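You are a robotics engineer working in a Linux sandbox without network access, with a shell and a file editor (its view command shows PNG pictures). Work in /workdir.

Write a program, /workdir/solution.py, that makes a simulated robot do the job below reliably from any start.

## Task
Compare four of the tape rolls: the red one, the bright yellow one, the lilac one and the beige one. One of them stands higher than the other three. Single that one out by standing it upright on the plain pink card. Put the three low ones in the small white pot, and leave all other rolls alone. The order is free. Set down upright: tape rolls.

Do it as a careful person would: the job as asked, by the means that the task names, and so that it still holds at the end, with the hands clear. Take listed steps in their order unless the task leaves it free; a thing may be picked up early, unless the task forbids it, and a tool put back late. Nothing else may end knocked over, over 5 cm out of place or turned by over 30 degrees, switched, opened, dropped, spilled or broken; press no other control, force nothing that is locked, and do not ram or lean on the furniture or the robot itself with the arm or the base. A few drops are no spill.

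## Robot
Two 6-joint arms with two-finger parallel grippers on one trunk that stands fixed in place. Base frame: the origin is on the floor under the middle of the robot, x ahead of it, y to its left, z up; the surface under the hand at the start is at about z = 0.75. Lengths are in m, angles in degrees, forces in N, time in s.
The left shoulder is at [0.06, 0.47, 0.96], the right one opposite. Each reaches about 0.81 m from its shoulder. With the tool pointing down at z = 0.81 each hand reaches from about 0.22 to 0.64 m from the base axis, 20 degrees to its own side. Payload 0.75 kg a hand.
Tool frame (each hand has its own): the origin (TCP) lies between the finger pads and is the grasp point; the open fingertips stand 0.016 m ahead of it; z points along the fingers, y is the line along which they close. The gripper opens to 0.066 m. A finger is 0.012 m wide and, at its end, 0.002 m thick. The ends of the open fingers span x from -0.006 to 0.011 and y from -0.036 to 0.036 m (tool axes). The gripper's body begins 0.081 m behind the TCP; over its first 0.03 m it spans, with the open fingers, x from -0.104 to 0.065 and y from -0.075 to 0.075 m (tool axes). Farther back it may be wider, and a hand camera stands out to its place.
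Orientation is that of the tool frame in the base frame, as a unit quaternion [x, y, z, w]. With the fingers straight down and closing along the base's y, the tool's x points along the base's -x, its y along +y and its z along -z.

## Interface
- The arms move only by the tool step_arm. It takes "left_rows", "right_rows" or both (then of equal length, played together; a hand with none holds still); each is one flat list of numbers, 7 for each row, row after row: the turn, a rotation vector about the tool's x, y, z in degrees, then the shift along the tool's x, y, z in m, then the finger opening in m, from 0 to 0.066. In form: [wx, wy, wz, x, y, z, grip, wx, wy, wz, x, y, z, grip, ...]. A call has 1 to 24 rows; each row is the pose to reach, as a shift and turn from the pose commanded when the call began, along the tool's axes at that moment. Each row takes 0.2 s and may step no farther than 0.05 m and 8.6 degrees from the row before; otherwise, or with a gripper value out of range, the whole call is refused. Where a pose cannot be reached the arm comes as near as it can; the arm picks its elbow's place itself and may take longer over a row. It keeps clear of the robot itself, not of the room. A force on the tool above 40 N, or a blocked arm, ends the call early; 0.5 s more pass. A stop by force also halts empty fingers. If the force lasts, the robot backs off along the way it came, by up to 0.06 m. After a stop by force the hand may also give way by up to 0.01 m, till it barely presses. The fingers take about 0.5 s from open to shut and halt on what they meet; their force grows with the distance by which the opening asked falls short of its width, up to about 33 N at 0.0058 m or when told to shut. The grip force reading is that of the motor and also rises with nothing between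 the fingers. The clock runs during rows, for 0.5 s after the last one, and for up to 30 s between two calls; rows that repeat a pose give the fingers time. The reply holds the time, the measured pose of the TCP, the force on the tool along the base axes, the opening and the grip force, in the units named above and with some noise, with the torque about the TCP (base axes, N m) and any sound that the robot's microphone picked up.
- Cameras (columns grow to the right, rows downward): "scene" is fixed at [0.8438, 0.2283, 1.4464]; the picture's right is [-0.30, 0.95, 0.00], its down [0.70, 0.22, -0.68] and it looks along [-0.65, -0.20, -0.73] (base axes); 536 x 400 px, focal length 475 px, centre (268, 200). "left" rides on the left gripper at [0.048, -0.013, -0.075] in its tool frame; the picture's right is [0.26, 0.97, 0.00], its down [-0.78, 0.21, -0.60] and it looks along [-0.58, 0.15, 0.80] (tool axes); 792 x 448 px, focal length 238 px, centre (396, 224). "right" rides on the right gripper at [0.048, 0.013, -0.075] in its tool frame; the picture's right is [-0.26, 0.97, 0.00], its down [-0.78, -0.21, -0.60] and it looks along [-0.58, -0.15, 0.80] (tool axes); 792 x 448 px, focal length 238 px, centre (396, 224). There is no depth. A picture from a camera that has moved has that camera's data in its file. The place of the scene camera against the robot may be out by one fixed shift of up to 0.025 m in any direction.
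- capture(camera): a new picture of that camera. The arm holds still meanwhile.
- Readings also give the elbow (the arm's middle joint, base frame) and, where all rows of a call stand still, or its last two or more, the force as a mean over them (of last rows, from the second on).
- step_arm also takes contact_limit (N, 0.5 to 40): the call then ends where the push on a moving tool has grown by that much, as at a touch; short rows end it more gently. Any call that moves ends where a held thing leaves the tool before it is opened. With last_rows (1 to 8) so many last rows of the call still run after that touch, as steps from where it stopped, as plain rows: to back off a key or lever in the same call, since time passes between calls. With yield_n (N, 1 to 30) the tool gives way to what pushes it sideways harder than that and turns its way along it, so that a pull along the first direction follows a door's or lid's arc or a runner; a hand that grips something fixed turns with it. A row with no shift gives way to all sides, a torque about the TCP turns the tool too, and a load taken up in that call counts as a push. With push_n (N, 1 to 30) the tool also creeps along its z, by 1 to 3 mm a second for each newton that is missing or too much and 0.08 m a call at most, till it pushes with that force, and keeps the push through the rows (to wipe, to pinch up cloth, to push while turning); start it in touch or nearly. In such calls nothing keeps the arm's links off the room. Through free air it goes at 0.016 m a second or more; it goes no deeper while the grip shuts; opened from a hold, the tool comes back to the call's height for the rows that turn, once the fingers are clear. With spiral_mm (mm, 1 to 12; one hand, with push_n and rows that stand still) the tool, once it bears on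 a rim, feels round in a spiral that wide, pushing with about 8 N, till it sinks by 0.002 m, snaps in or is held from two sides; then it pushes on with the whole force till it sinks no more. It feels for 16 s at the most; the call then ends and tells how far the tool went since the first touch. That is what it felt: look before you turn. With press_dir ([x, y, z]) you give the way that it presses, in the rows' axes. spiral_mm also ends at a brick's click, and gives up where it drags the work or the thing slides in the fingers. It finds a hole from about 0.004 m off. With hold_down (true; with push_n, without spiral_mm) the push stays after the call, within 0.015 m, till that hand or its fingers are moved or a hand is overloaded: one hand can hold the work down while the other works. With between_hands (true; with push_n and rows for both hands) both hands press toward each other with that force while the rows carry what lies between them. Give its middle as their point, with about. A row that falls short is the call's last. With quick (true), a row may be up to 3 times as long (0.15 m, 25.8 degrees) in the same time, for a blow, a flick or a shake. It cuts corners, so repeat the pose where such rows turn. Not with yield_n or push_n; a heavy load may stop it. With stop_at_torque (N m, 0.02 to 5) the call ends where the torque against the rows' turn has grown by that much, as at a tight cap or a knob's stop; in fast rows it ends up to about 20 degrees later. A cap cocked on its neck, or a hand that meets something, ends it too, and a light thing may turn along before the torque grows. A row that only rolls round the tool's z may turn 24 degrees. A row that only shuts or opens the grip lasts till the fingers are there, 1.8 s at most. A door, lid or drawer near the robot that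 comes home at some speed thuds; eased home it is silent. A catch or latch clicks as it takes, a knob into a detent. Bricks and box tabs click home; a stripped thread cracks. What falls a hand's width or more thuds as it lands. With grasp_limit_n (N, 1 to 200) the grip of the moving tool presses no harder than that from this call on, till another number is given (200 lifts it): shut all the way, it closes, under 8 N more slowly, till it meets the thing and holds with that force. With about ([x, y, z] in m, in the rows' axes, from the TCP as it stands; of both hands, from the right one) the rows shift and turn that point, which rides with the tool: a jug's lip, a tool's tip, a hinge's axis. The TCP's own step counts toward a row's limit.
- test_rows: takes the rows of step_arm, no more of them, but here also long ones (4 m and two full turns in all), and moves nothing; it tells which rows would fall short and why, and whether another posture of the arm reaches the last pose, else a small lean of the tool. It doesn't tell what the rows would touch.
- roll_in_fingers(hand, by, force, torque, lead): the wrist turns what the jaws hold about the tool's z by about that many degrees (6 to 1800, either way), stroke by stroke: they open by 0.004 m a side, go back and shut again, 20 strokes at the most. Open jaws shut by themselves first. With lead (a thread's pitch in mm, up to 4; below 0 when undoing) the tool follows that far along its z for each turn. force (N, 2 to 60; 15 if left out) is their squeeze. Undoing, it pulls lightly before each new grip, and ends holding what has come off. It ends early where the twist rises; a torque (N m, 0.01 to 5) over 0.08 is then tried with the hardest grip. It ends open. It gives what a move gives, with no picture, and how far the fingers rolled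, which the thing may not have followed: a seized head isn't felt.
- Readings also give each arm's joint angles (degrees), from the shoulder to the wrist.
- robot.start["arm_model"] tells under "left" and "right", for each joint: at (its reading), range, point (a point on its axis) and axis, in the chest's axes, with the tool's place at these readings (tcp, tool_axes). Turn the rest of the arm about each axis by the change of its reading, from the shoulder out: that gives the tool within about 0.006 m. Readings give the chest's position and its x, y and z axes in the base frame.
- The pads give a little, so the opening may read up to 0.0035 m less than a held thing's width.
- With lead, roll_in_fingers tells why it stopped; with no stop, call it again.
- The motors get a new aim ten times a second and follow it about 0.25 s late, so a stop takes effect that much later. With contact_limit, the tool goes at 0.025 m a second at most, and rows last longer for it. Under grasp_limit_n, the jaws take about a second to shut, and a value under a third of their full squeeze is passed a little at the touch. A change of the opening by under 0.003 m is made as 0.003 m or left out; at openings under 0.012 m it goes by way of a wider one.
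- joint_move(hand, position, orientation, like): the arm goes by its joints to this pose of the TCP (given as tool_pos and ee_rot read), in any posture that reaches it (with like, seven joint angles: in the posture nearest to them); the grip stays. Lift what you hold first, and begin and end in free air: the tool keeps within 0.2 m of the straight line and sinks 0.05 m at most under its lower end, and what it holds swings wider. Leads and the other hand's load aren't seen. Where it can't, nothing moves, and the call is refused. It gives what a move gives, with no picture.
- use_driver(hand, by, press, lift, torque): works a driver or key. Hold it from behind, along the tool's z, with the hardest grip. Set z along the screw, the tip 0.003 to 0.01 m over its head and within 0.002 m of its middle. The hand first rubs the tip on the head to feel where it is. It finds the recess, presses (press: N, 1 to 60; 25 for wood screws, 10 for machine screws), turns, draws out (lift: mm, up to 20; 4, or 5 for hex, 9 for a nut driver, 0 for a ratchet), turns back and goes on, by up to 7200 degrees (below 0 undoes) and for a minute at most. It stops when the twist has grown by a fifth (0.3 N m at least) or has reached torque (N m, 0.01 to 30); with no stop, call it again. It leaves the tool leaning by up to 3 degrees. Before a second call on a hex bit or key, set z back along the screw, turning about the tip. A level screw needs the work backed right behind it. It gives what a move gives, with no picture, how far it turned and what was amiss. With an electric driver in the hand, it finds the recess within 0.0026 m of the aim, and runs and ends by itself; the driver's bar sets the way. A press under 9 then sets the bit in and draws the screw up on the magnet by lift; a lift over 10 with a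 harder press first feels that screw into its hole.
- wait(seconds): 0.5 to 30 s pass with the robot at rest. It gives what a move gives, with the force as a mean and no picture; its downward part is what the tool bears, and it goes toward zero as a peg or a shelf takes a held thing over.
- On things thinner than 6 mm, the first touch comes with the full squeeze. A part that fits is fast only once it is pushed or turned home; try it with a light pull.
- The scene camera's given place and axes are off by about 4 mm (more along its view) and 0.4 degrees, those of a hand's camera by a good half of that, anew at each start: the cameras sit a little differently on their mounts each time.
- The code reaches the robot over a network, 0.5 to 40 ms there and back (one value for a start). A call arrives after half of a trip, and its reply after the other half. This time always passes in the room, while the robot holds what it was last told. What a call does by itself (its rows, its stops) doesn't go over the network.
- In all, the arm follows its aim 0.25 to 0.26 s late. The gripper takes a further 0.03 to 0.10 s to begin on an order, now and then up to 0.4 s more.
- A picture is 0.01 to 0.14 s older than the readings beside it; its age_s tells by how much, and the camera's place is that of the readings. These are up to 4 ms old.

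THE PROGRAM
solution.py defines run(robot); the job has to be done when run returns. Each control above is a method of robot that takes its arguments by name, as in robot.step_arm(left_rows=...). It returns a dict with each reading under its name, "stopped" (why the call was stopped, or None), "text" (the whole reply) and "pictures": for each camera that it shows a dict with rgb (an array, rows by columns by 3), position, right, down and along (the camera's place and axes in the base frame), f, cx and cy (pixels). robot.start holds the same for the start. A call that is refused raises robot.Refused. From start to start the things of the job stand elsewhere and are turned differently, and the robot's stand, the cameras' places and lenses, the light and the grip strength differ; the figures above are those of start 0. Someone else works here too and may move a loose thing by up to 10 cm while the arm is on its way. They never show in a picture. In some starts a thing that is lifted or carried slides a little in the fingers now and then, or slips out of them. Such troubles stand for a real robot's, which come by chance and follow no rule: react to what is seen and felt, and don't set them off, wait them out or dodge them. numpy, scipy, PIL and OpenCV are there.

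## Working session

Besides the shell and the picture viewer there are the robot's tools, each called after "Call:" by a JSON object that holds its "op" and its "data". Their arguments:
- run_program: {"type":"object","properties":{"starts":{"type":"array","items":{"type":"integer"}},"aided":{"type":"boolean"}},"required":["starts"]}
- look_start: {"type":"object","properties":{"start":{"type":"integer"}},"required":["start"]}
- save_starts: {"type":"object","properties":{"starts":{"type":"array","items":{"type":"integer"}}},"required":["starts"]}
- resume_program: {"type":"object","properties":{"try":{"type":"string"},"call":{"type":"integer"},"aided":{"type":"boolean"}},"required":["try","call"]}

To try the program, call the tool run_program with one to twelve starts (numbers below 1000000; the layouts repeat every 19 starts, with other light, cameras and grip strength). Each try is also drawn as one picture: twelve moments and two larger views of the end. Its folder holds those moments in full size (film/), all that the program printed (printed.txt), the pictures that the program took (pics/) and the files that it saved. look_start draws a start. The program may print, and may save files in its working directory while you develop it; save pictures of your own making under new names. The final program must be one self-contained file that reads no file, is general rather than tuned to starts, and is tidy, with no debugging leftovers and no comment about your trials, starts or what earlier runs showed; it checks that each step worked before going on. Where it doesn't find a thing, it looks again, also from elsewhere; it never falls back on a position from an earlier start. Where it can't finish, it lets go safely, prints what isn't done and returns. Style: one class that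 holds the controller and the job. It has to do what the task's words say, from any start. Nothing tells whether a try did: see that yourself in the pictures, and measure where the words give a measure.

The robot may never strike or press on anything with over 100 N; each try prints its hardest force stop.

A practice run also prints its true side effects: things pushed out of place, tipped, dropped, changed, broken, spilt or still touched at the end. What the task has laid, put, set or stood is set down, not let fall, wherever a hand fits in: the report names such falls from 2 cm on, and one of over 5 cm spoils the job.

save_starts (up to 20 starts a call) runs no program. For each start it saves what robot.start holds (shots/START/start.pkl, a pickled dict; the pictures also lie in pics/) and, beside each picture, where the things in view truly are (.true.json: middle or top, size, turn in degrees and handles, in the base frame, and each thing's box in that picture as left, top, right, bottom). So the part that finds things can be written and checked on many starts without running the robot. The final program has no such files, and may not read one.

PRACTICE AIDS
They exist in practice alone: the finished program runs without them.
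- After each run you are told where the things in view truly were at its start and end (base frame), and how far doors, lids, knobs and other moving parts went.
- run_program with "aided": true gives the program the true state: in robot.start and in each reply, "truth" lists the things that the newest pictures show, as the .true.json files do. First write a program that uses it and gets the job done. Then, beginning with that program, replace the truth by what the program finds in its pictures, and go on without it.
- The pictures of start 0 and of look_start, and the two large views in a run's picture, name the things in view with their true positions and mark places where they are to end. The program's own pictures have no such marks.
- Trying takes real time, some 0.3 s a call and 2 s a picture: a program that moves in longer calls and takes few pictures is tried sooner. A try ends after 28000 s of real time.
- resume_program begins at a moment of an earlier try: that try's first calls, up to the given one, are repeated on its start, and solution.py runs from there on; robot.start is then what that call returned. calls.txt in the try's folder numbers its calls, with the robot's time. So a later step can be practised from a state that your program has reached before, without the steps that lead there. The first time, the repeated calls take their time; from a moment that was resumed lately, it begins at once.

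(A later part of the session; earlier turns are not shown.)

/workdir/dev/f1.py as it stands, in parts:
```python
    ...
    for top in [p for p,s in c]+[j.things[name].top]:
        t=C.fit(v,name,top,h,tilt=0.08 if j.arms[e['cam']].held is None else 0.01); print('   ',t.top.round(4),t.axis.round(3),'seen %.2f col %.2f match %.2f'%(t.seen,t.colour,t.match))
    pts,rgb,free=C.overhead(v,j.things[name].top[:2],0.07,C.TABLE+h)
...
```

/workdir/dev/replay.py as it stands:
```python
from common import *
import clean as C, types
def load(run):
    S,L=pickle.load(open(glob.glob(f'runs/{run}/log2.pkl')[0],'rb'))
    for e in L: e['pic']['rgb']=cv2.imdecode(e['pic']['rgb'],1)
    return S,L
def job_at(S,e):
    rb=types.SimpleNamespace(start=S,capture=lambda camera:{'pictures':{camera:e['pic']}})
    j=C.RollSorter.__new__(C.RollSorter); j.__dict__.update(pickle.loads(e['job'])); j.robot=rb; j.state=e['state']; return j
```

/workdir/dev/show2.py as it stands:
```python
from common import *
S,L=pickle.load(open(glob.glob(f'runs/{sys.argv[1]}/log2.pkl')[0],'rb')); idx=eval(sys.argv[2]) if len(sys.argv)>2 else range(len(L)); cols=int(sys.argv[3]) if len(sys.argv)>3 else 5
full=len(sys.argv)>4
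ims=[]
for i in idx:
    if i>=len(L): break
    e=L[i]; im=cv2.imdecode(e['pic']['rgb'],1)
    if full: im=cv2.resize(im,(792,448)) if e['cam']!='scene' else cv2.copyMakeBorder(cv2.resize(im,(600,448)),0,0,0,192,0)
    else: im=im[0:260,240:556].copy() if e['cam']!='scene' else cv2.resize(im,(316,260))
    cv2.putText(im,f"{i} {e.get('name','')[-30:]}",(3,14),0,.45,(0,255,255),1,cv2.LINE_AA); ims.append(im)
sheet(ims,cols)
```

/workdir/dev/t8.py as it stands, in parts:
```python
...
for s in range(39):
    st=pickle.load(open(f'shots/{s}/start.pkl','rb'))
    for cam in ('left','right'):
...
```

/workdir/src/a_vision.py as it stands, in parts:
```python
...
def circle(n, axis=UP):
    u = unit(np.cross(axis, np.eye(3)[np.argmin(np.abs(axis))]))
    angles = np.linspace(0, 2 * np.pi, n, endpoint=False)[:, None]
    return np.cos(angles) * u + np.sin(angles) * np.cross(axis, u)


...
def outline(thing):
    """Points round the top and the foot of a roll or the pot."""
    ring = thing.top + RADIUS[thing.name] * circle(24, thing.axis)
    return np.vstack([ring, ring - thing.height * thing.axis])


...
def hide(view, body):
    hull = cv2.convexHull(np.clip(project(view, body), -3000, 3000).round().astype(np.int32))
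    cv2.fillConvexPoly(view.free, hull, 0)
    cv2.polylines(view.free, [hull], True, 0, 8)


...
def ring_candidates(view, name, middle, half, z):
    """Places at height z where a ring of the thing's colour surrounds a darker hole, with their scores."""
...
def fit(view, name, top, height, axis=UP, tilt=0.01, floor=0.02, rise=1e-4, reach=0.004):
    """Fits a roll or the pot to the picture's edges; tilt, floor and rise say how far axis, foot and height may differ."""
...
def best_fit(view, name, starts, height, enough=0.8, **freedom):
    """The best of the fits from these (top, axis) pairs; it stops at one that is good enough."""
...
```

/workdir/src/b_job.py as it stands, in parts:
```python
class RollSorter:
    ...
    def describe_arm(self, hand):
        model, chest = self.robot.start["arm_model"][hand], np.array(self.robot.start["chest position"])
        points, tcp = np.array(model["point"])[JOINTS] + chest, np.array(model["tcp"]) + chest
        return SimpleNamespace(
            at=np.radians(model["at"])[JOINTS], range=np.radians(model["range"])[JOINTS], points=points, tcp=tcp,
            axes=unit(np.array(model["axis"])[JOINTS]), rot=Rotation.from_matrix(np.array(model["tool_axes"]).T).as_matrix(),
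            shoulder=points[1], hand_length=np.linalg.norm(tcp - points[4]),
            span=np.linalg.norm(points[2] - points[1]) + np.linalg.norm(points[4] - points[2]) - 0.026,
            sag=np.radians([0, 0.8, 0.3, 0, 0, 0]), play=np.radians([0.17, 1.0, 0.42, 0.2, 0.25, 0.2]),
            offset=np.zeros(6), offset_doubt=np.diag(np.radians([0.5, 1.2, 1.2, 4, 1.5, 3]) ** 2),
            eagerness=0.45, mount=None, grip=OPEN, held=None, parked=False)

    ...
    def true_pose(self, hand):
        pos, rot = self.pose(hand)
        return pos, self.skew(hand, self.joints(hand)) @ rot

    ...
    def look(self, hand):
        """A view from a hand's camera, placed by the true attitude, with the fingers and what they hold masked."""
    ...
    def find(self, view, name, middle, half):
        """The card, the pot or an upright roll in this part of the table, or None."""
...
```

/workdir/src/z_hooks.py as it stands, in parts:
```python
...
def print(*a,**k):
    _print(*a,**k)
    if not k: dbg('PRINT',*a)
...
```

```bash
cd /workdir && sed 's/  */ /g;s/\[ /[/g' runs/014_start2/dbg.txt | grep "find\|PIC" | tr '\n' ' ' | sed 's/ PIC/\nPIC/g;s/cpu [0-9.]*//g' | cut -c1-330 | head -16; echo; sed 's/  */ /g;s/\[ /[/g' runs/014_start4/dbg.txt | grep "find red\|Heights" | head -4; python3 dev/show2.py 014_start2 "[0,1,2,3,4,5]" 3 full; python3 -c "
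import cv2; im=cv2.imread('pics/a.png'); cv2.imwrite('pics/a.png',cv2.resize(im,None,fx=.7,fy=.7,interpolation=cv2.INTER_AREA))"
```

```text
PIC 0 scene call 3  find red [0.3128 0.138 0.765 ] h 0.0150 match 0.44 seen 1.00 col 1.00 dT [7.8 23. -0. ]   find yellow None   find lilac None   find beige [0.2936 0.0363 0.794 ] h 0.0440 match 0.95 seen 1.00 col 1.00 dT [8.6 26.3 -1. ]   find pot [0.4083 0.049 0.82 ] h 0.0700 match 0.49 seen 1.00 col 1.00 dT [7.3 26. -0. ]   
PIC 1 left call 5  find beige [0.279 0.0026 0.7975] h 0.0440 match 1.00 seen 0.94 col 1.00 dT [-6. -7.4 2.5] skew [1.4 -0.6 -0.6]  
PIC 2 left call 7  find pot [0.3963 0.0162 0.8231] h 0.0700 match 0.84 seen 0.71 col 1.00 dT [-4.7 -6.8 3.1] skew [1.5 -0.4 -0.5]  
PIC 3 left call 9  find red [0.3016 0.106 0.7644] h 0.0150 match 0.97 seen 1.00 col 1.00 dT [-3.4 -9. -0.6] skew [1.6 -0.3 -0.8]  
PIC 4 scene call 12  find yellow None  
PIC 5 right call 14  find yellow None skew [0. 0. 0.]  
PIC 6 right call 16  find yellow None skew [0. 0. 0.]  
PIC 7 left call 20  find yellow None skew [1.7 -0.4 -0.5]  
PIC 8 left call 22  find yellow None skew [1.7 0.1 -0.7]  
PIC 9 right call 26  find yellow None skew [0. 0. 0.]  
PIC 10 right call 28  find yellow None skew [0. 0. 0.]  
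PIC 11 left call 32  find yellow None skew [1.8 -0.1 -0.1]  
PIC 12 left call 34  find yellow None skew [1.7 0.3 -0.5]  

 find red [0.4857 0.1582 0.765 ] h 0.0150 match 0.60 seen 1.00 col 1.00 dT [22.7 -3.8 -0. ] cpu 0.16
 find red [0.4619 0.1652 0.7598] h 0.0150 match 0.95 seen 1.00 col 1.00 dT [-1.1 3.2 -5.2] skew [1.6 -1.8 -1.1] cpu 0.27
PRINT Heights in mm: red 5, lilac 15, yellow 16, beige 44
 find red [0.4624 0.1656 0.7613] h 0.0050 match 0.97 seen 1.00 col 1.00 dT [-0.6 3.6 -3.7] skew [1.7 -2. -1. ] cpu 0.08
```

View /workdir/pics/a.png

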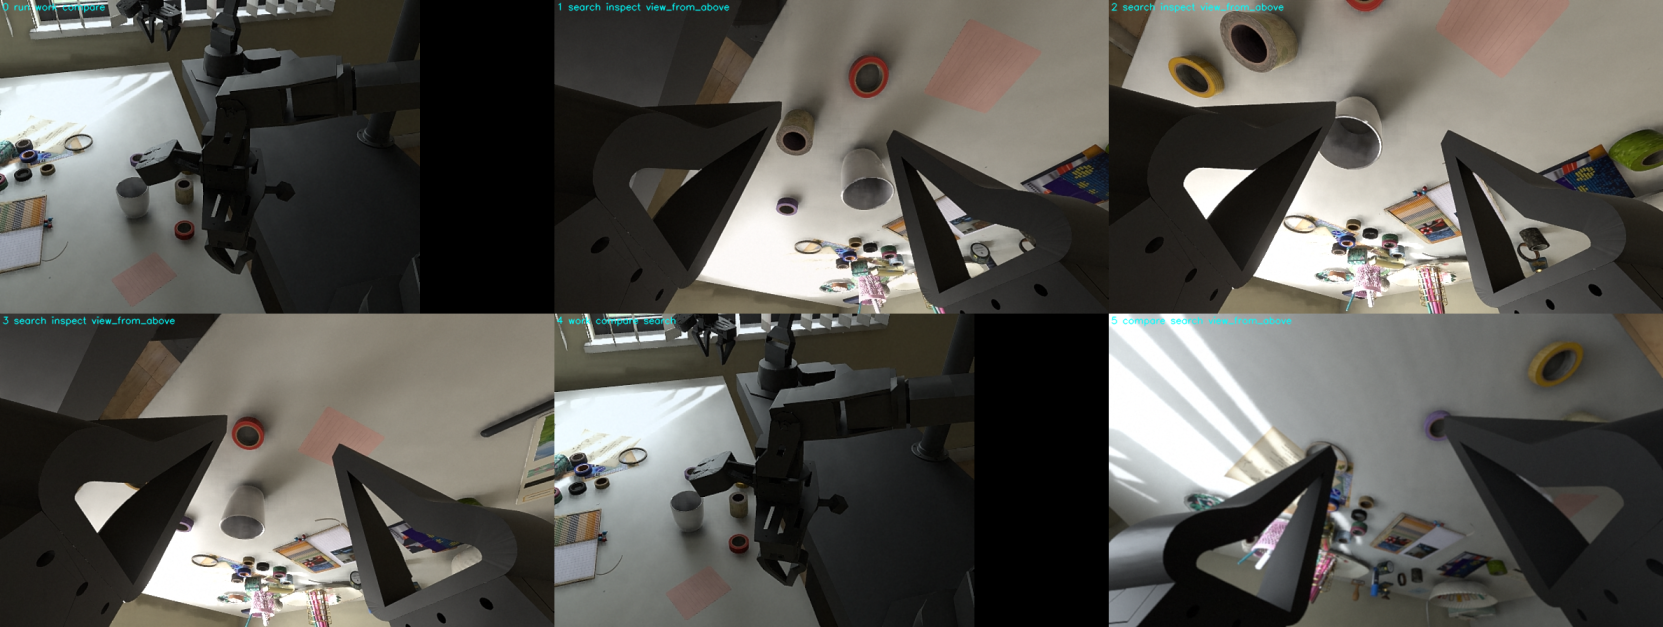

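```bash
cd /workdir && cat > dev/f3.py <<'EOF'
from replay import *
for s in range(19):
    S=pickle.load(open(f'shots/{s}/start.pkl','rb')); p=S['pictures']['scene']
    print(s,np.round(p['position'],2),np.round(p['along'],2),end=' | ' if s%2==0 else '\n')
print()
S,L=load('014_start2')
for i in (2,5,6,7):
    e=L[i]; j=job_at(S,e); v=j.look(e['cam']); name='yellow'
    c=C.ring_candidates(v,name,*C.AREA,C.TABLE+.015); print(i,e['cam'],v.eye,[(p.round(3),round(float(s),2)) for p,s in c])
    for top,s in c[:1]:
        for tilt,fl in((.01,.002),(.08,.002),(.08,.02)):
            t=C.best_fit(v,name,[(top+sh,C.UP) for sh in [0,*(0.003*C.circle(6))]],.015,tilt=tilt,floor=fl); print('   ',t.top.round(4),t.axis.round(3),'seen %.2f col %.2f match %.2f'%(t.seen,t.colour,t.match))
S,L=load('014_start4')
for i,e in enumerate(L[:8]):
    if e['cam']=='scene': continue
    j=job_at(S,e); v=j.look(e['cam']); t=j.find(v,'red',(.463,.162),.05)
    if t: 
        print(i,v.eye,t.top,t.match,t.seen,[round(C.fit(v,'red',t.top,h,rise=.01).height,4) for h in (.012,.015,.018,.03,.044)],[round(C.fit(v,'red',t.top,h,reach=.002).match,2) for h in (.005,.012,.015,.018,.03,.044)])
EOF
python3 dev/f3.py; python3 dev/show2.py 014_start4 "range(1,7)" 3
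```

```text
0 [0.84 0.23 1.45] [-0.65 -0.2  -0.73] | 1 [0.85 0.11 1.46] [-0.7  -0.14 -0.7 ]
2 [0.39 0.67 1.36] [-0.19 -0.77 -0.61] | 3 [0.32 0.66 1.34] [-0.01 -0.83 -0.55]
4 [0.7  0.19 1.54] [-0.49 -0.25 -0.83] | 5 [ 0.83 -0.19  1.51] [-0.6   0.2  -0.77]
6 [0.84 0.23 1.53] [-0.61 -0.27 -0.74] | 7 [0.91 0.01 1.47] [-0.72 -0.06 -0.69]
8 [ 1.1  -0.17  1.71] [-0.67  0.15 -0.73] | 9 [0.46 0.63 1.35] [-0.16 -0.8  -0.58]
10 [-0.11  0.41  1.51] [ 0.45 -0.53 -0.72] | 11 [ 0.87 -0.54  1.78] [-0.45  0.46 -0.76]
12 [0.8  0.28 1.5 ] [-0.56 -0.3  -0.77] | 13 [ 0.87 -0.22  1.82] [-0.52  0.25 -0.82]
14 [0.69 0.02 1.53] [-0.57 -0.1  -0.82] | 15 [ 0.69 -0.27  1.55] [-0.43  0.37 -0.82]
16 [0.67 0.29 1.58] [-0.39 -0.34 -0.85] | 17 [ 0.81 -0.31  1.49] [-0.58  0.38 -0.72]
18 [0.72 0.24 1.55] [-0.45 -0.32 -0.83] | 
2 left [0.34 0.11 0.97] [(array([ 0.25, -0.1 ,  0.77]), 0.92)]
    [ 0.25 -0.1   0.77] [-0.    0.01  1.  ] seen 0.77 col 1.00 match 0.96
    [ 0.25 -0.1   0.77] [-0.01  0.01  1.  ] seen 0.77 col 1.00 match 0.97
    [ 0.25 -0.1   0.77] [-0.01  0.01  1.  ] seen 0.77 col 1.00 match 0.97
5 right [ 0.31 -0.27  0.99] [(array([ 0.26, -0.06,  0.77]), 0.89)]
    [ 0.26 -0.07  0.77] [ 0.01 -0.01  1.  ] seen 1.00 col 1.00 match 0.64
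    [ 0.26 -0.07  0.77] [ 0.06 -0.07  1.  ] seen 1.00 col 1.00 match 0.87
    [ 0.26 -0.07  0.78] [ 0.05 -0.06  1.  ] seen 1.00 col 1.00 match 0.88
6 right [ 0.31 -0.12  0.99] []
7 left [0.31 0.12 1.  ] [(array([ 0.25, -0.1 ,  0.77]), 0.93)]
    [ 0.25 -0.1   0.76] [-0.  0.  1.] seen 0.77 col 1.00 match 0.98
    [ 0.25 -0.1   0.76] [-0.01  0.01  1.  ] seen 0.76 col 1.00 match 0.98
    [ 0.25 -0.1   0.76] [-0.01  0.01  1.  ] seen 0.76 col 1.00 match 0.98
1 [ 0.29 -0.21  0.97] [0.46 0.17 0.77] 0.8804347826086957 0.40707964601769914 [0.0138, 0.014, 0.0141, 0.0281, 0.044] [np.float64(0.78), np.float64(0.9), np.float64(0.9), np.float64(0.76), np.float64(0.71), np.float64(0.68)]
4 [ 0.28 -0.03  0.96] [0.47 0.17 0.76] 0.9151785714285714 1.0 [0.0152, 0.0152, 0.0152, 0.0294, 0.044] [np.float64(0.8), np.float64(0.81), np.float64(0.92), np.float64(0.82), np.float64(0.75), np.float64(0.73)]
5 [0.39 0.21 0.97] [0.46 0.17 0.76] 0.9419642857142857 1.0 [0.005, 0.005, 0.0147, 0.0151, 0.0439] [np.float64(0.93), np.float64(0.92), np.float64(0.94), np.float64(0.88), np.float64(0.85), np.float64(0.82)]
6 [ 0.3  -0.18  0.97] [0.47 0.18 0.75] 0.7244897959183674 0.8990825688073395 [0.0155, 0.0155, 0.0155, 0.0304, 0.0424] [np.float64(0.72), np.float64(0.73), np.float64(0.84), np.float64(0.74), np.float64(0.71), np.float64(0.69)]
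```

View /workdir/pics/a.png

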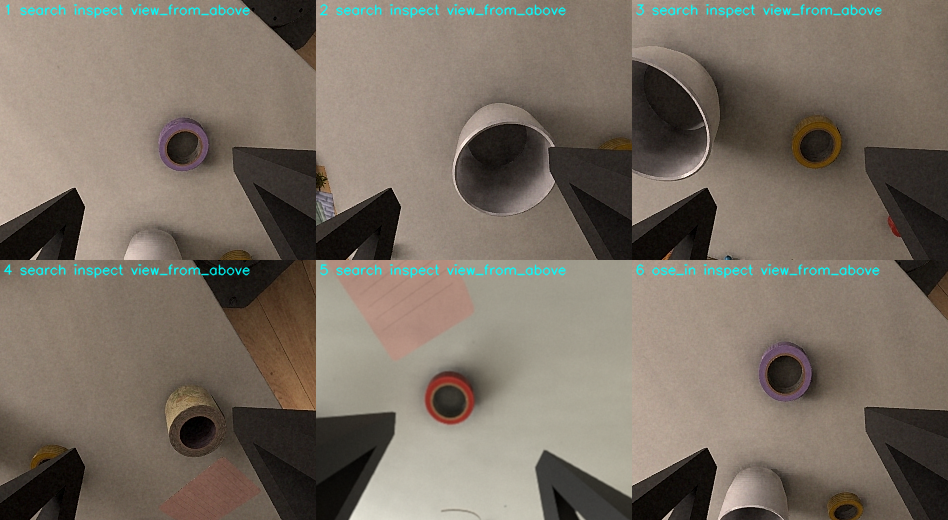

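```bash
cd /workdir && cat > dev/ed.py <<'EOF'
class Src:
    def __init__(s,p): s.p='/workdir/src/'+p; s.t=open(s.p).read()
    def rep(s,a,b):
        assert s.t.count(a)==1,(s.t.count(a),a); s.t=s.t.replace(a,b); return s
    def between(s,start,end,new):
        assert s.t.count(start)==1,(s.t.count(start),start)
        i=s.t.index(start); j=s.t.index(end,i+1); s.t=s.t[:i]+new+s.t[j:]; return s
    def save(s): open(s.p,'w').write(s.t)
EOF
cat > dev/f4.py <<'EOF'
from replay import *
import os
for r in sorted(glob.glob('runs/01[34]_*')):
    S,L=load(os.path.basename(r)); o=[]
    for i,e in enumerate(L):
        if e['name'].endswith('deliver put_in_pot'):
            j=job_at(S,e); j.measure_held=lambda v:None; v=j.look(e['cam']); h=j.arms[e['cam']].held; p,R=j.true_pose(e['cam']); C.hide(v,p+C.outline(h)@R.T)
            top=j.things['pot'].top
            t=C.fit(v,'pot',top,C.POT_HEIGHT,floor=.003); far=[C.fit(v,'pot',top+d,C.POT_HEIGHT,floor=.003).match for d in .03*C.circle(6)]
            o.append('%.2f/%.2f %s off %.2f'%(t.match,t.seen,((t.top-top)*1e3).round(),max(far)))
    print(r[-7:],' | '.join(o))
EOF
python3 dev/f4.py; grep -h " held" runs/014_*/dbg.txt | awk '{print $NF}' | sort -n | awk '{a[NR]=$1} END{print NR, a[int(NR*.1)],a[int(NR*.2)],a[int(NR*.3)],a[int(NR*.5)]}'; grep -h "RELEASE.*entry" runs/014_*/dbg.txt | sed 's/  */ /g' | cut -c9-125 | head -30
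```

```text
_start0 0.84/0.48 [ 0. -1.  2.] off 0.45 | 0.85/0.45 [ 0. -1. -1.] off 0.56 | 0.81/0.45 [-0.  0.  3.] off 0.45
_start3 0.93/0.38 [ 0.  1. -2.] off 0.11 | 0.85/0.49 [-0.  1. -2.] off 0.32 | 0.83/0.52 [-1.  1. -2.] off 0.22
_start1 0.93/0.40 [0. 1. 2.] off 0.81 | 0.79/0.51 [-0.  2.  1.] off 0.75 | 0.78/0.47 [ 0.  0. -0.] off 0.55
start11 0.72/0.51 [-1. -0. -2.] off 0.42 | 0.76/0.44 [ 1.  0. -3.] off 0.24 | 0.73/0.52 [ 0. -1. -1.] off 0.19
start14 0.86/0.44 [ 1.  0. -0.] off 0.50 | 0.84/0.44 [ 1.  1. -2.] off 0.72 | 0.83/0.53 [ 1.  0. -2.] off 0.25
start15 0.82/0.44 [-1. -1. -3.] off 0.26 | 0.89/0.46 [-0. -0. -1.] off 0.29 | 0.82/0.43 [-1. -0.  0.] off 0.14
start16 0.79/0.48 [ 0. -1. -1.] off 0.31 | 0.80/0.42 [ 0. -0.  0.] off 0.79 | 0.75/0.51 [-0. -2.  1.] off 0.55
_start2 
_start4 0.79/0.48 [-1. -0. -2.] off 0.71 | 0.91/0.38 [ 1.  1. -2.] off 0.27 | 0.77/0.52 [-0.  0.  0.] off 0.34
_start8 0.79/0.46 [-1.  0. -0.] off 0.83 | 0.79/0.49 [-1.  0. -0.] off 0.80 | 0.71/0.55 [-1. -0. -3.] off 0.49
142 0.33 0.74 0.82 0.84
T lilac [0.423, -0.004, 0.781] tilt 14 z [0.767, 0.795] T pot [0.419, -0.004, 0.785] tilt 1 z [0.75, 0.821] entry (np
T yellow [0.426, -0.003, 0.793] tilt 13 z [0.78, 0.806] T pot [0.418, -0.005, 0.785] tilt 0 z [0.75, 0.82] entry (np.
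T red [0.423, -0.003, 0.795] tilt 8 z [0.784, 0.806] T pot [0.418, -0.005, 0.785] tilt 0 z [0.75, 0.82] entry (np.flo
T lilac [0.477, -0.089, 0.784] tilt 14 z [0.771, 0.798] T pot [0.471, -0.088, 0.785] tilt 0 z [0.75, 0.82] entry (np.
T yellow [0.473, -0.09, 0.784] tilt 14 z [0.77, 0.798] T pot [0.471, -0.088, 0.785] tilt 0 z [0.75, 0.82] entry (np.f
T red [0.474, -0.091, 0.796] tilt 8 z [0.784, 0.808] T pot [0.47, -0.088, 0.785] tilt 0 z [0.75, 0.82] entry (np.floa
T lilac [0.423, -0.059, 0.78] tilt 14 z [0.766, 0.794] T pot [0.419, -0.057, 0.785] tilt 0 z [0.75, 0.82] entry (np.f
T yellow [0.421, -0.06, 0.786] tilt 14 z [0.771, 0.801] T pot [0.418, -0.057, 0.785] tilt 0 z [0.75, 0.82] entry (np.
T red [0.424, -0.061, 0.795] tilt 4 z [0.785, 0.804] T pot [0.418, -0.057, 0.785] tilt 0 z [0.75, 0.82] entry (np.flo
T lilac [0.505, -0.05, 0.784] tilt 14 z [0.77, 0.797] T pot [0.499, -0.052, 0.785] tilt 0 z [0.75, 0.82] entry (np.fl
T yellow [0.505, -0.052, 0.788] tilt 14 z [0.774, 0.802] T pot [0.499, -0.052, 0.785] tilt 0 z [0.75, 0.82] entry (np
T red [0.502, -0.057, 0.794] tilt 10 z [0.782, 0.806] T pot [0.499, -0.052, 0.785] tilt 0 z [0.75, 0.82] entry (np.fl
T lilac [0.51, -0.153, 0.784] tilt 14 z [0.77, 0.798] T pot [0.505, -0.151, 0.785] tilt 0 z [0.75, 0.82] entry (np.fl
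T yellow [0.507, -0.154, 0.781] tilt 13 z [0.768, 0.794] T pot [0.505, -0.151, 0.785] tilt 0 z [0.75, 0.82] entry (np
T red [0.51, -0.154, 0.794] tilt 8 z [0.783, 0.806] T pot [0.505, -0.151, 0.785] tilt 0 z [0.75, 0.82] entry (np.floa
T lilac [0.481, -0.105, 0.786] tilt 14 z [0.772, 0.799] T pot [0.475, -0.103, 0.785] tilt 0 z [0.75, 0.82] entry (np.
T yellow [0.478, -0.107, 0.788] tilt 14 z [0.773, 0.803] T pot [0.475, -0.103, 0.785] tilt 0 z [0.75, 0.82] entry (np
T red [0.478, -0.108, 0.793] tilt 5 z [0.783, 0.803] T pot [0.474, -0.103, 0.785] tilt 0 z [0.75, 0.82] entry (np.flo
T lilac [0.473, -0.178, 0.784] tilt 14 z [0.77, 0.798] T pot [0.469, -0.174, 0.785] tilt 0 z [0.75, 0.82] entry (np.f
T yellow [0.474, -0.178, 0.788] tilt 14 z [0.773, 0.802] T pot [0.469, -0.174, 0.785] tilt 0 z [0.75, 0.82] entry (np
T red [0.474, -0.179, 0.799] tilt 4 z [0.79, 0.809] T pot [0.469, -0.174, 0.785] tilt 0 z [0.75, 0.82] entry (np.floa
```

```bash
cd /workdir; ls; cat build.sh; wc -l src/*; cat src/a_vision.py
```

```text
build.sh
dev
dump.py
pics
runs
shots
solution.py
src
src_inner
start0
#!/bin/bash
cd /workdir; cat src/a_vision.py src/b_job.py > dev/clean.py
if [ "$1" = final ]; then cp dev/clean.py solution.py; else cat dev/clean.py src/z_hooks.py $2 > solution.py; fi
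python3 -c "import ast,sys; ast.parse(open('/workdir/solution.py').read())"
  308 src/a_vision.py
  584 src/b_job.py
   69 src/z_hooks.py
  961 total
"""Stands the tallest of four tape rolls on the pink card and stacks the three low ones in the white pot."""
from itertools import product
from types import SimpleNamespace

import cv2
import numpy as np
from scipy.spatial.transform import Rotation

UP = np.array([0.0, 0.0, 1.0])
TABLE = 0.75
AREA = (0.41, 0.0), (0.25, 0.42)  # middle and half size of the table's part that is searched
CELL = 0.002

# Shapes. Walls are (radius, depth under the top); the tint is the colour direction in which a thing's edges show.
ROLLS = ("red", "yellow", "lilac", "beige")
RADIUS = {"red": 0.0215, "yellow": 0.0215, "lilac": 0.0215, "beige": 0.0215, "pot": 0.0354, "card": 0.06}
HOLE = {"red": 0.0147, "yellow": 0.0147, "lilac": 0.0147, "beige": 0.0135, "pot": 0.0333}
CORE = 0.00175
TRIAL_HEIGHTS = (0.015, 0.044)
POT_HEIGHT, POT_DEPTH, POT_FLOOR = 0.070, 0.066, 0.0262
POT_WALL = [(0.0354, 0.001), (0.0353, 0.012), (0.0351, 0.024), (0.0347, 0.032), (0.0342, 0.040), (0.0331, 0.048),
            (0.0317, 0.056), (0.0300, 0.064)]
CARD = np.array([0.076, 0.102])
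TINT = {"red": (1, -1, 0), "yellow": (0.4, 0.4, -0.8), "lilac": (0.3, -1.5, 1.2), "beige": (1.2, 0.3, -1.5), "pot": (0, 0, 0)}
# Hue, its tolerance, least and greatest saturation, in log ratios of red and of blue to green.
COLOURS = {"red": (-12, 25, 0.35, 9), "yellow": (-76, 16, 0.3, 9), "lilac": (62, 28, 0.1, 0.7), "beige": (-48, 38, 0.04, 0.5),
           "card": (-8, 27, 0.1, 0.36), "pot": (0, 400, -1, 0.16), "table": (0, 400, -1, 0.1)}

# The hand, in its tool frame.
JOINTS = [0, 1, 3, 4, 5, 6]
OPEN, ASTRIDE, LOOSE, SHUT = 0.066, 0.028, 0.013, 0.0
SIDE = 1
TIP = np.array([0.0032, 0.0, 0.0157])
BODY = np.array(list(product(np.linspace(-0.104, 0.065, 9), np.linspace(-0.075, 0.075, 8), [-0.081]))
                + list(product([0.035, 0.05, 0.065], [-0.03, 0.0, 0.03], [-0.068])))


def turn(vector):
    return Rotation.from_rotvec(vector).as_matrix()


def rotvec(matrix):
    return Rotation.from_matrix(matrix).as_rotvec()


def unit(v):
    return v / np.linalg.norm(v, axis=-1, keepdims=True)


def apart(a, b):
    """Distance as seen from above."""
    return np.linalg.norm(np.asarray(a)[..., :2] - np.asarray(b)[..., :2], axis=-1)


def circle(n, axis=UP):
    u = unit(np.cross(axis, np.eye(3)[np.argmin(np.abs(axis))]))
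    angles = np.linspace(0, 2 * np.pi, n, endpoint=False)[:, None]
    return np.cos(angles) * u + np.sin(angles) * np.cross(axis, u)


def attitude(yaw, lean):
    """Fingers down, their tips leaning out toward the yaw, the camera on the other side."""
    return turn([0, 0, yaw]) @ turn([0, -lean, 0]) @ np.diag([-1.0, 1.0, -1.0])


def finger(width, side, depths):
    """Corners of a finger's sections at these distances from its tip: [section, corner, xyz]."""
    d = np.asarray(depths, float)
    inner, outer = width / 2 + 0.098 * d, width / 2 + 0.0017 + 0.454 * np.minimum(d, 0.06)
    back, front = -0.0017 - 0.356 * d, 0.0082 + 0.197 * d
    corners = [(back, inner), (front, inner), (front, outer), (back, outer)]
    return np.stack([np.stack([x, side * y, TIP[2] - d], -1) for x, y in corners], 1)


def fingers(width, depths):
    return np.vstack([finger(width, side, depths).reshape(-1, 3) for side in (-1, 1)])


def foot(thing):
    return thing.top - thing.height * thing.axis


def lean_of(hold):
    """The lean of the hand at which a held roll is upright."""
    return np.arctan2(-hold.axis[0], -hold.axis[2])


def outline(thing):
    """Points round the top and the foot of a roll or the pot."""
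    ring = thing.top + RADIUS[thing.name] * circle(24, thing.axis)
    return np.vstack([ring, ring - thing.height * thing.axis])


def project(view, points):
    c = (points - view.eye) @ view.axes.T
    return view.centre + view.f * c[..., :2] / np.maximum(c[..., 2:], 1e-3)


def sample(image, pixels):
    p = pixels.astype(np.float32)
    return cv2.remap(image, p[..., 0], p[..., 1], cv2.INTER_LINEAR, borderMode=cv2.BORDER_CONSTANT)


def hide(view, body):
    hull = cv2.convexHull(np.clip(project(view, body), -3000, 3000).round().astype(np.int32))
    cv2.fillConvexPoly(view.free, hull, 0)
    cv2.polylines(view.free, [hull], True, 0, 8)


def make_view(picture, eye, axes, hidden=()):
    """A picture with its camera, a mask of what is not hidden, and colours balanced on the table's grey."""
    view = SimpleNamespace(eye=eye, axes=axes, f=picture["f"], centre=np.array([picture["cx"], picture["cy"]]) - 0.5)
    rgb = picture["rgb"].astype(np.float32)
    view.free = np.zeros(rgb.shape[:2], np.float32)
    view.free[2:-2, 2:-2] = 1
    for body in hidden:
        hide(view, body)
    view.rgb = rgb
    _, colours, free = overhead(view, (0.43, 0.0), (0.16, 0.32), TABLE)
    colours = colours[free > 0] if free.sum() > 1000 else rgb[view.free > 0]
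    plain = colours[(colours.min(1) > 0.7 * colours.max(1)) & (colours.max(1) < 245) & (colours.min(1) > 50)]
    grey = np.median(plain, 0) if len(plain) > 20 else np.full(3, 128.0)
    view.level = float(grey.mean())
    view.rgb = cv2.GaussianBlur(rgb * (view.level / grey).astype(np.float32), (0, 0), 0.6)
    return view


def overhead(view, middle, half, z):
    """The picture as seen from above on the plane at height z: points, their colours and whether they are in sight."""
    x, y = (m + CELL * np.arange(-round(h / CELL), round(h / CELL) + 1) for m, h in zip(middle, np.broadcast_to(half, 2)))
    points = np.stack(np.broadcast_arrays(x[:, None], y[None], z), -1)
    pixels = project(view, points)
    return points, sample(view.rgb, pixels), (sample(view.free, pixels) > 0.99).astype(np.float32)


def likeness(view, rgb, name):
    """How well colours agree with a thing's hue and saturation, from 0 to 1."""
    hue, tolerance, pale, vivid = COLOURS[name]
    log = np.log(rgb / view.level + 0.03)
    chroma = log[..., 0] - log[..., 1] + 1j * (log[..., 2] - log[..., 1])
    off = np.abs(np.angle(chroma * np.exp(-1j * np.radians(hue)), deg=True))
    margins = [4 * (1 - off / tolerance), (np.abs(chroma) - pale) / 0.04, (vivid - np.abs(chroma)) / 0.06]
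    return np.clip(np.min(margins, 0) + 0.5, 0, 1).astype(np.float32)


def share_of_colour(view, points, name):
    pixels = project(view, points)[None]
    seen = sample(view.free, pixels)[0] > 0.99
    return float(likeness(view, sample(view.rgb, pixels)[0], name)[seen].mean()) if seen.any() else 0.0


def ring_candidates(view, name, middle, half, z):
    """Places at height z where a ring of the thing's colour surrounds a darker hole, with their scores."""
    points, rgb, free = overhead(view, middle, np.add(half, 20 * CELL), z)
    like, value = likeness(view, rgb, name) * free, rgb.max(2) + 1
    rings, holes = ((0.0325, 0.0345, 0.0365), (0.029, 0.012)) if name == "pot" else ((0.0185,), (0.010,))

    def shifted(image, offset):
        return np.roll(image, -np.round(offset[:2] / CELL).astype(int), (0, 1))

    score, seen = 0, 0
    for way in circle(16):
        bright = np.max([shifted(value, r * way) for r in rings], 0)
        contrast = np.mean([np.clip((1 - shifted(value, r * way) / bright) / 0.25, 0, 1) for r in holes], 0)
        score = score + contrast * shifted(like, np.mean(rings) * way)
        seen = seen + shifted(free, np.mean(rings) * way)
    score = cv2.GaussianBlur(score / np.maximum(seen, 9), (0, 0), 0.8)[20:-20, 20:-20]
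    peaks = np.argwhere((score == cv2.dilate(score, np.ones((9, 9)))) & (score > 0.4))
    return [(points[i + 20, j + 20], score[i, j]) for i, j in sorted(peaks, key=lambda p: -score[tuple(p)])[:3]]


def find_edges(view, points, tangents, outward, kinds, tint, reach):
    """Searches across a projected contour; gives the edge pixels, the normals, the strengths and what is in sight."""
    pixels = project(view, points)
    along = unit(project(view, points + 1e-4 * tangents) - pixels)
    normal = along[:, ::-1] * [1, -1]
    normal *= np.where(((project(view, points + 1e-4 * outward) - pixels) * normal).sum(1) < 0, -1, 1)[:, None]
    steps = np.arange(-reach - 1, reach + 1.01, 0.5)
    line = pixels[:, None] + steps[None, :, None] * normal[:, None]
    colour = sum(sample(view.rgb, line + k * along[:, None]) for k in (-1, 0, 1)) / 3
    slope = (colour[:, 2:] - colour[:, :-2]) * (128 / view.level)
    light, hue = slope.mean(2), slope @ np.array(tint, np.float32)
    kinds = np.asarray(kinds)[:, None]
    strength = np.select([kinds == "brighter", kinds == "tinted", kinds == "untinted", kinds == "dull"],
                         [light, hue, -hue, np.hypot(np.maximum(-hue, 0), 0.6 * light)], np.abs(light))
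    steps = steps[1:-1]
    peak = (strength[:, 1:-1] >= strength[:, :-2]) & (strength[:, 1:-1] > strength[:, 2:]) & (strength[:, 1:-1] > 0)
    rank = peak * np.sqrt(np.abs(strength[:, 1:-1])) * np.exp(-0.5 * (steps[1:-1] / reach) ** 2)
    i, k = np.arange(len(points)), rank.argmax(1) + 1
    a, b, c = strength[i, k - 1], strength[i, k], strength[i, k + 1]
    found = pixels + (steps[k] + 0.25 * np.clip((a - c) / np.minimum(a - 2 * b + c, -1e-6), -1, 1))[:, None] * normal
    seen = (sample(view.free, pixels[None])[0] > 0.99) & (sample(view.free, found[None])[0] > 0.99)
    return found, normal, np.where(peak[i, k - 1] & seen, b, 0), seen


def pixel_slopes(view, points, normal):
    """How far contour points move along their normals in the picture for a shift in space."""
    c = (points - view.eye) @ view.axes.T
    return view.f / c[:, 2:] * np.c_[normal, -(normal * c[:, :2]).sum(1) / c[:, 2]] @ view.axes


def robust_step(jac, miss, trust, window, prior, aim):
    """One least-squares step that discounts stray edges; gives the step and its covariance."""
    step = np.zeros(jac.shape[1])
    for _ in range(4):
        weight = np.sqrt(np.clip(trust, 0, 1) / (1 + ((miss - jac @ step) / (0.3 * window)) ** 2))
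        a = np.vstack([jac * weight[:, None], prior])
        covariance = np.linalg.inv(a.T @ a)
        step = covariance @ a.T @ np.r_[miss * weight, aim]
    return step, covariance


def contour(view, name, top, axis, height):
    """The visible edges of a roll or the pot: points, tangents, outward directions, kinds and depths."""
    radial = circle(72, axis)
    rings = [(HOLE[name], "brighter")]
    if name == "pot":
        wall, kind = POT_WALL, "any"
    else:
        wall, kind = [(RADIUS[name], 0.0), (RADIUS[name], height)], "dull" if name == "beige" else "untinted"
        rings += [] if name == "beige" else [(HOLE[name] + CORE, "tinted")]
    parts = []
    if (view.eye - top) @ axis > 0:
        tangents = np.cross(axis, radial)
        parts = [(top + radius * r, t, r, ring_kind, 0.0) for radius, ring_kind in rings for r, t in zip(radial, tangents)]
    skin = np.array([top + r * radial - d * axis for r, d in wall])
    hull = cv2.convexHull(project(view, skin).reshape(-1, 2).astype(np.float32), returnPoints=False)[:, 0]
    for a, b in zip(hull, np.roll(hull, -1)):
        (ia, ka), (ib, kb) = divmod(a, 72), divmod(b, 72)
        n = max(1, int(abs(wall[ia][1] - wall[ib][1]) / 0.003))
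        for s in (np.arange(n) + 0.5) / n:
            parts.append((skin[ia, ka] * (1 - s) + skin[ib, kb] * s, skin[ib, kb] - skin[ia, ka], radial[ka], kind,
                          wall[ia][1] * (1 - s) + wall[ib][1] * s))
    points, tangents, outward, kinds, depths = (np.array(column) for column in zip(*parts))
    return points, unit(tangents), outward, kinds, depths


def fit(view, name, top, height, axis=UP, tilt=0.01, floor=0.02, rise=1e-4, reach=0.004):
    """Fits a roll or the pot to the picture's edges; tilt, floor and rise say how far axis, foot and height may differ."""
    axis0, height0, foot0 = axis, height, top[2] - height
    basis = np.linalg.svd(axis0[None])[2][1:]
    scale = view.f / max((top - view.eye) @ view.axes[2], 0.02)
    prior = np.vstack([np.diag(1 / np.array([0.05, 0.05, 0.05, tilt, tilt, rise])), np.array([0, 0, 1, 0, 0, -1]) / floor])
    for span in (1, 1, 0.6, 0.6, 0.35, 0.25, 0.25):
        window = max(1.5, round(2 * span * reach * scale) / 2)
        points, tangents, outward, kinds, depths = contour(view, name, top, axis, height)
        found, normal, strength, seen = find_edges(view, points, tangents, outward, kinds, TINT[name], window)
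        slopes = pixel_slopes(view, points, normal)
        jac = np.c_[slopes, np.cross(points - top, slopes) @ basis.T, -(slopes @ axis) * depths / height]
        miss = ((found - project(view, points)) * normal).sum(1)
        aim = [0, 0, 0, *(basis @ np.cross(axis, axis0) / tilt), (height0 - height) / rise, (foot0 - top[2] + height) / floor]
        step, covariance = robust_step(jac, miss, strength / 10, window, prior, aim)
        top, axis, height = top + step[:3], turn(step[3:5] @ basis) @ axis, float(np.clip(height + step[5], 0.005, 0.08))
    good = (strength > 3) & (np.abs(miss - jac @ step) < max(0.7, 0.0005 * scale))
    colour = share_of_colour(view, top + (0.6 * RADIUS[name] + 0.4 * HOLE[name]) * circle(32, axis), name)
    return SimpleNamespace(name=name, top=top, axis=axis, height=height, seen=seen.mean(), colour=colour,
                           match=good.sum() / max(seen.sum(), 1), doubt=np.sqrt(np.diag(covariance)[3:5].mean()))


def best_fit(view, name, starts, height, enough=0.8, **freedom):
    """The best of the fits from these (top, axis) pairs; it stops at one that is good enough."""
    fits = []
    for top, axis in starts:
        fits.append(fit(view, name, top, height, axis, **freedom))
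        if fits[-1].match > enough and fits[-1].colour > 0.8:
            break
    return max(fits, key=lambda thing: thing.match + thing.colour)


def find_card(view, middle, half):
    """Lays the card's outline over the pink part of the table; where hidden edges leave a choice, it keeps near the middle."""
    points, rgb, free = overhead(view, middle, np.add(half, 35 * CELL), TABLE)
    pink = likeness(view, rgb, "card") * np.clip((rgb.max(2) / view.level - 0.35) / 0.15, 0, 1) * free
    cells = np.stack(np.mgrid[-35:36, -35:36], -1) * CELL
    pull, trials = 2500 * np.minimum(apart(points[35:-35, 35:-35], middle), 0.03), []
    for yaw in np.radians(np.arange(0, 180, 6)):
        inset = (CARD / 2 - np.abs(cells @ turn([0, 0, yaw])[:2, :2])).min(2)
        shape = np.clip(inset / CELL + 0.5, 0, 1).astype(np.float32)
        score = cv2.matchTemplate((pink - 0.5 * free).astype(np.float32), shape, cv2.TM_CCORR) - pull
        trials.append((score.max(), yaw, shape, np.unravel_index(score.argmax(), score.shape)))
    _, yaw, shape, (i, j) = max(trials, key=lambda trial: trial[0])
    covered, seen = ((image[i:i + 71, j:j + 71] * shape).sum() / shape.sum() for image in (pink, free))
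    card = SimpleNamespace(name="card", top=points[i + 35, j + 35], yaw=yaw, height=0.0, seen=seen, match=covered / max(seen, 0.01))
    return card if card.match > 0.7 and seen > 0.3 else None


def mount_error(view, width):
    """Shift of a hand camera on its mount, from the fingers' outline, and how well that fits; the view is in the tool frame."""
    points, tangents, outward = [], [], []
    for side in (-1, 1):
        corners = finger(width, side, np.arange(0.002, 0.031, 0.001))
        for k, out in ((0, -1), (2, 1)):
            points += list(corners[:, k])
            tangents += [unit(corners[-1, k] - corners[0, k])] * len(corners)
            outward += [(out, 0.5 * out * side, 0)] * len(corners)
        end = finger(width, side, [0])[0]
        points += list(np.linspace(end[0], end[1], 14)[2:-2])
        tangents += [(1, 0, 0)] * 10
        outward += [(0, -side, 1)] * 10
    points, tangents, outward = (np.array(a, float) for a in (points, tangents, outward))
    shift = np.zeros(3)
    for window in (12, 12, 8, 5, 3, 2):
        found, normal, strength, _ = find_edges(view, points - shift, tangents, outward, ["brighter"] * len(points), (0, 0, 0), window)
        jac = -pixel_slopes(view, points - shift, normal)
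        miss = ((found - project(view, points - shift)) * normal).sum(1)
        step, _ = robust_step(jac, miss, strength / 20, window, np.eye(3) / 0.004, -shift / 0.004)
        shift += step
    return shift, np.mean((strength > 5) & (np.abs(miss - jac @ step) < 0.8))
```

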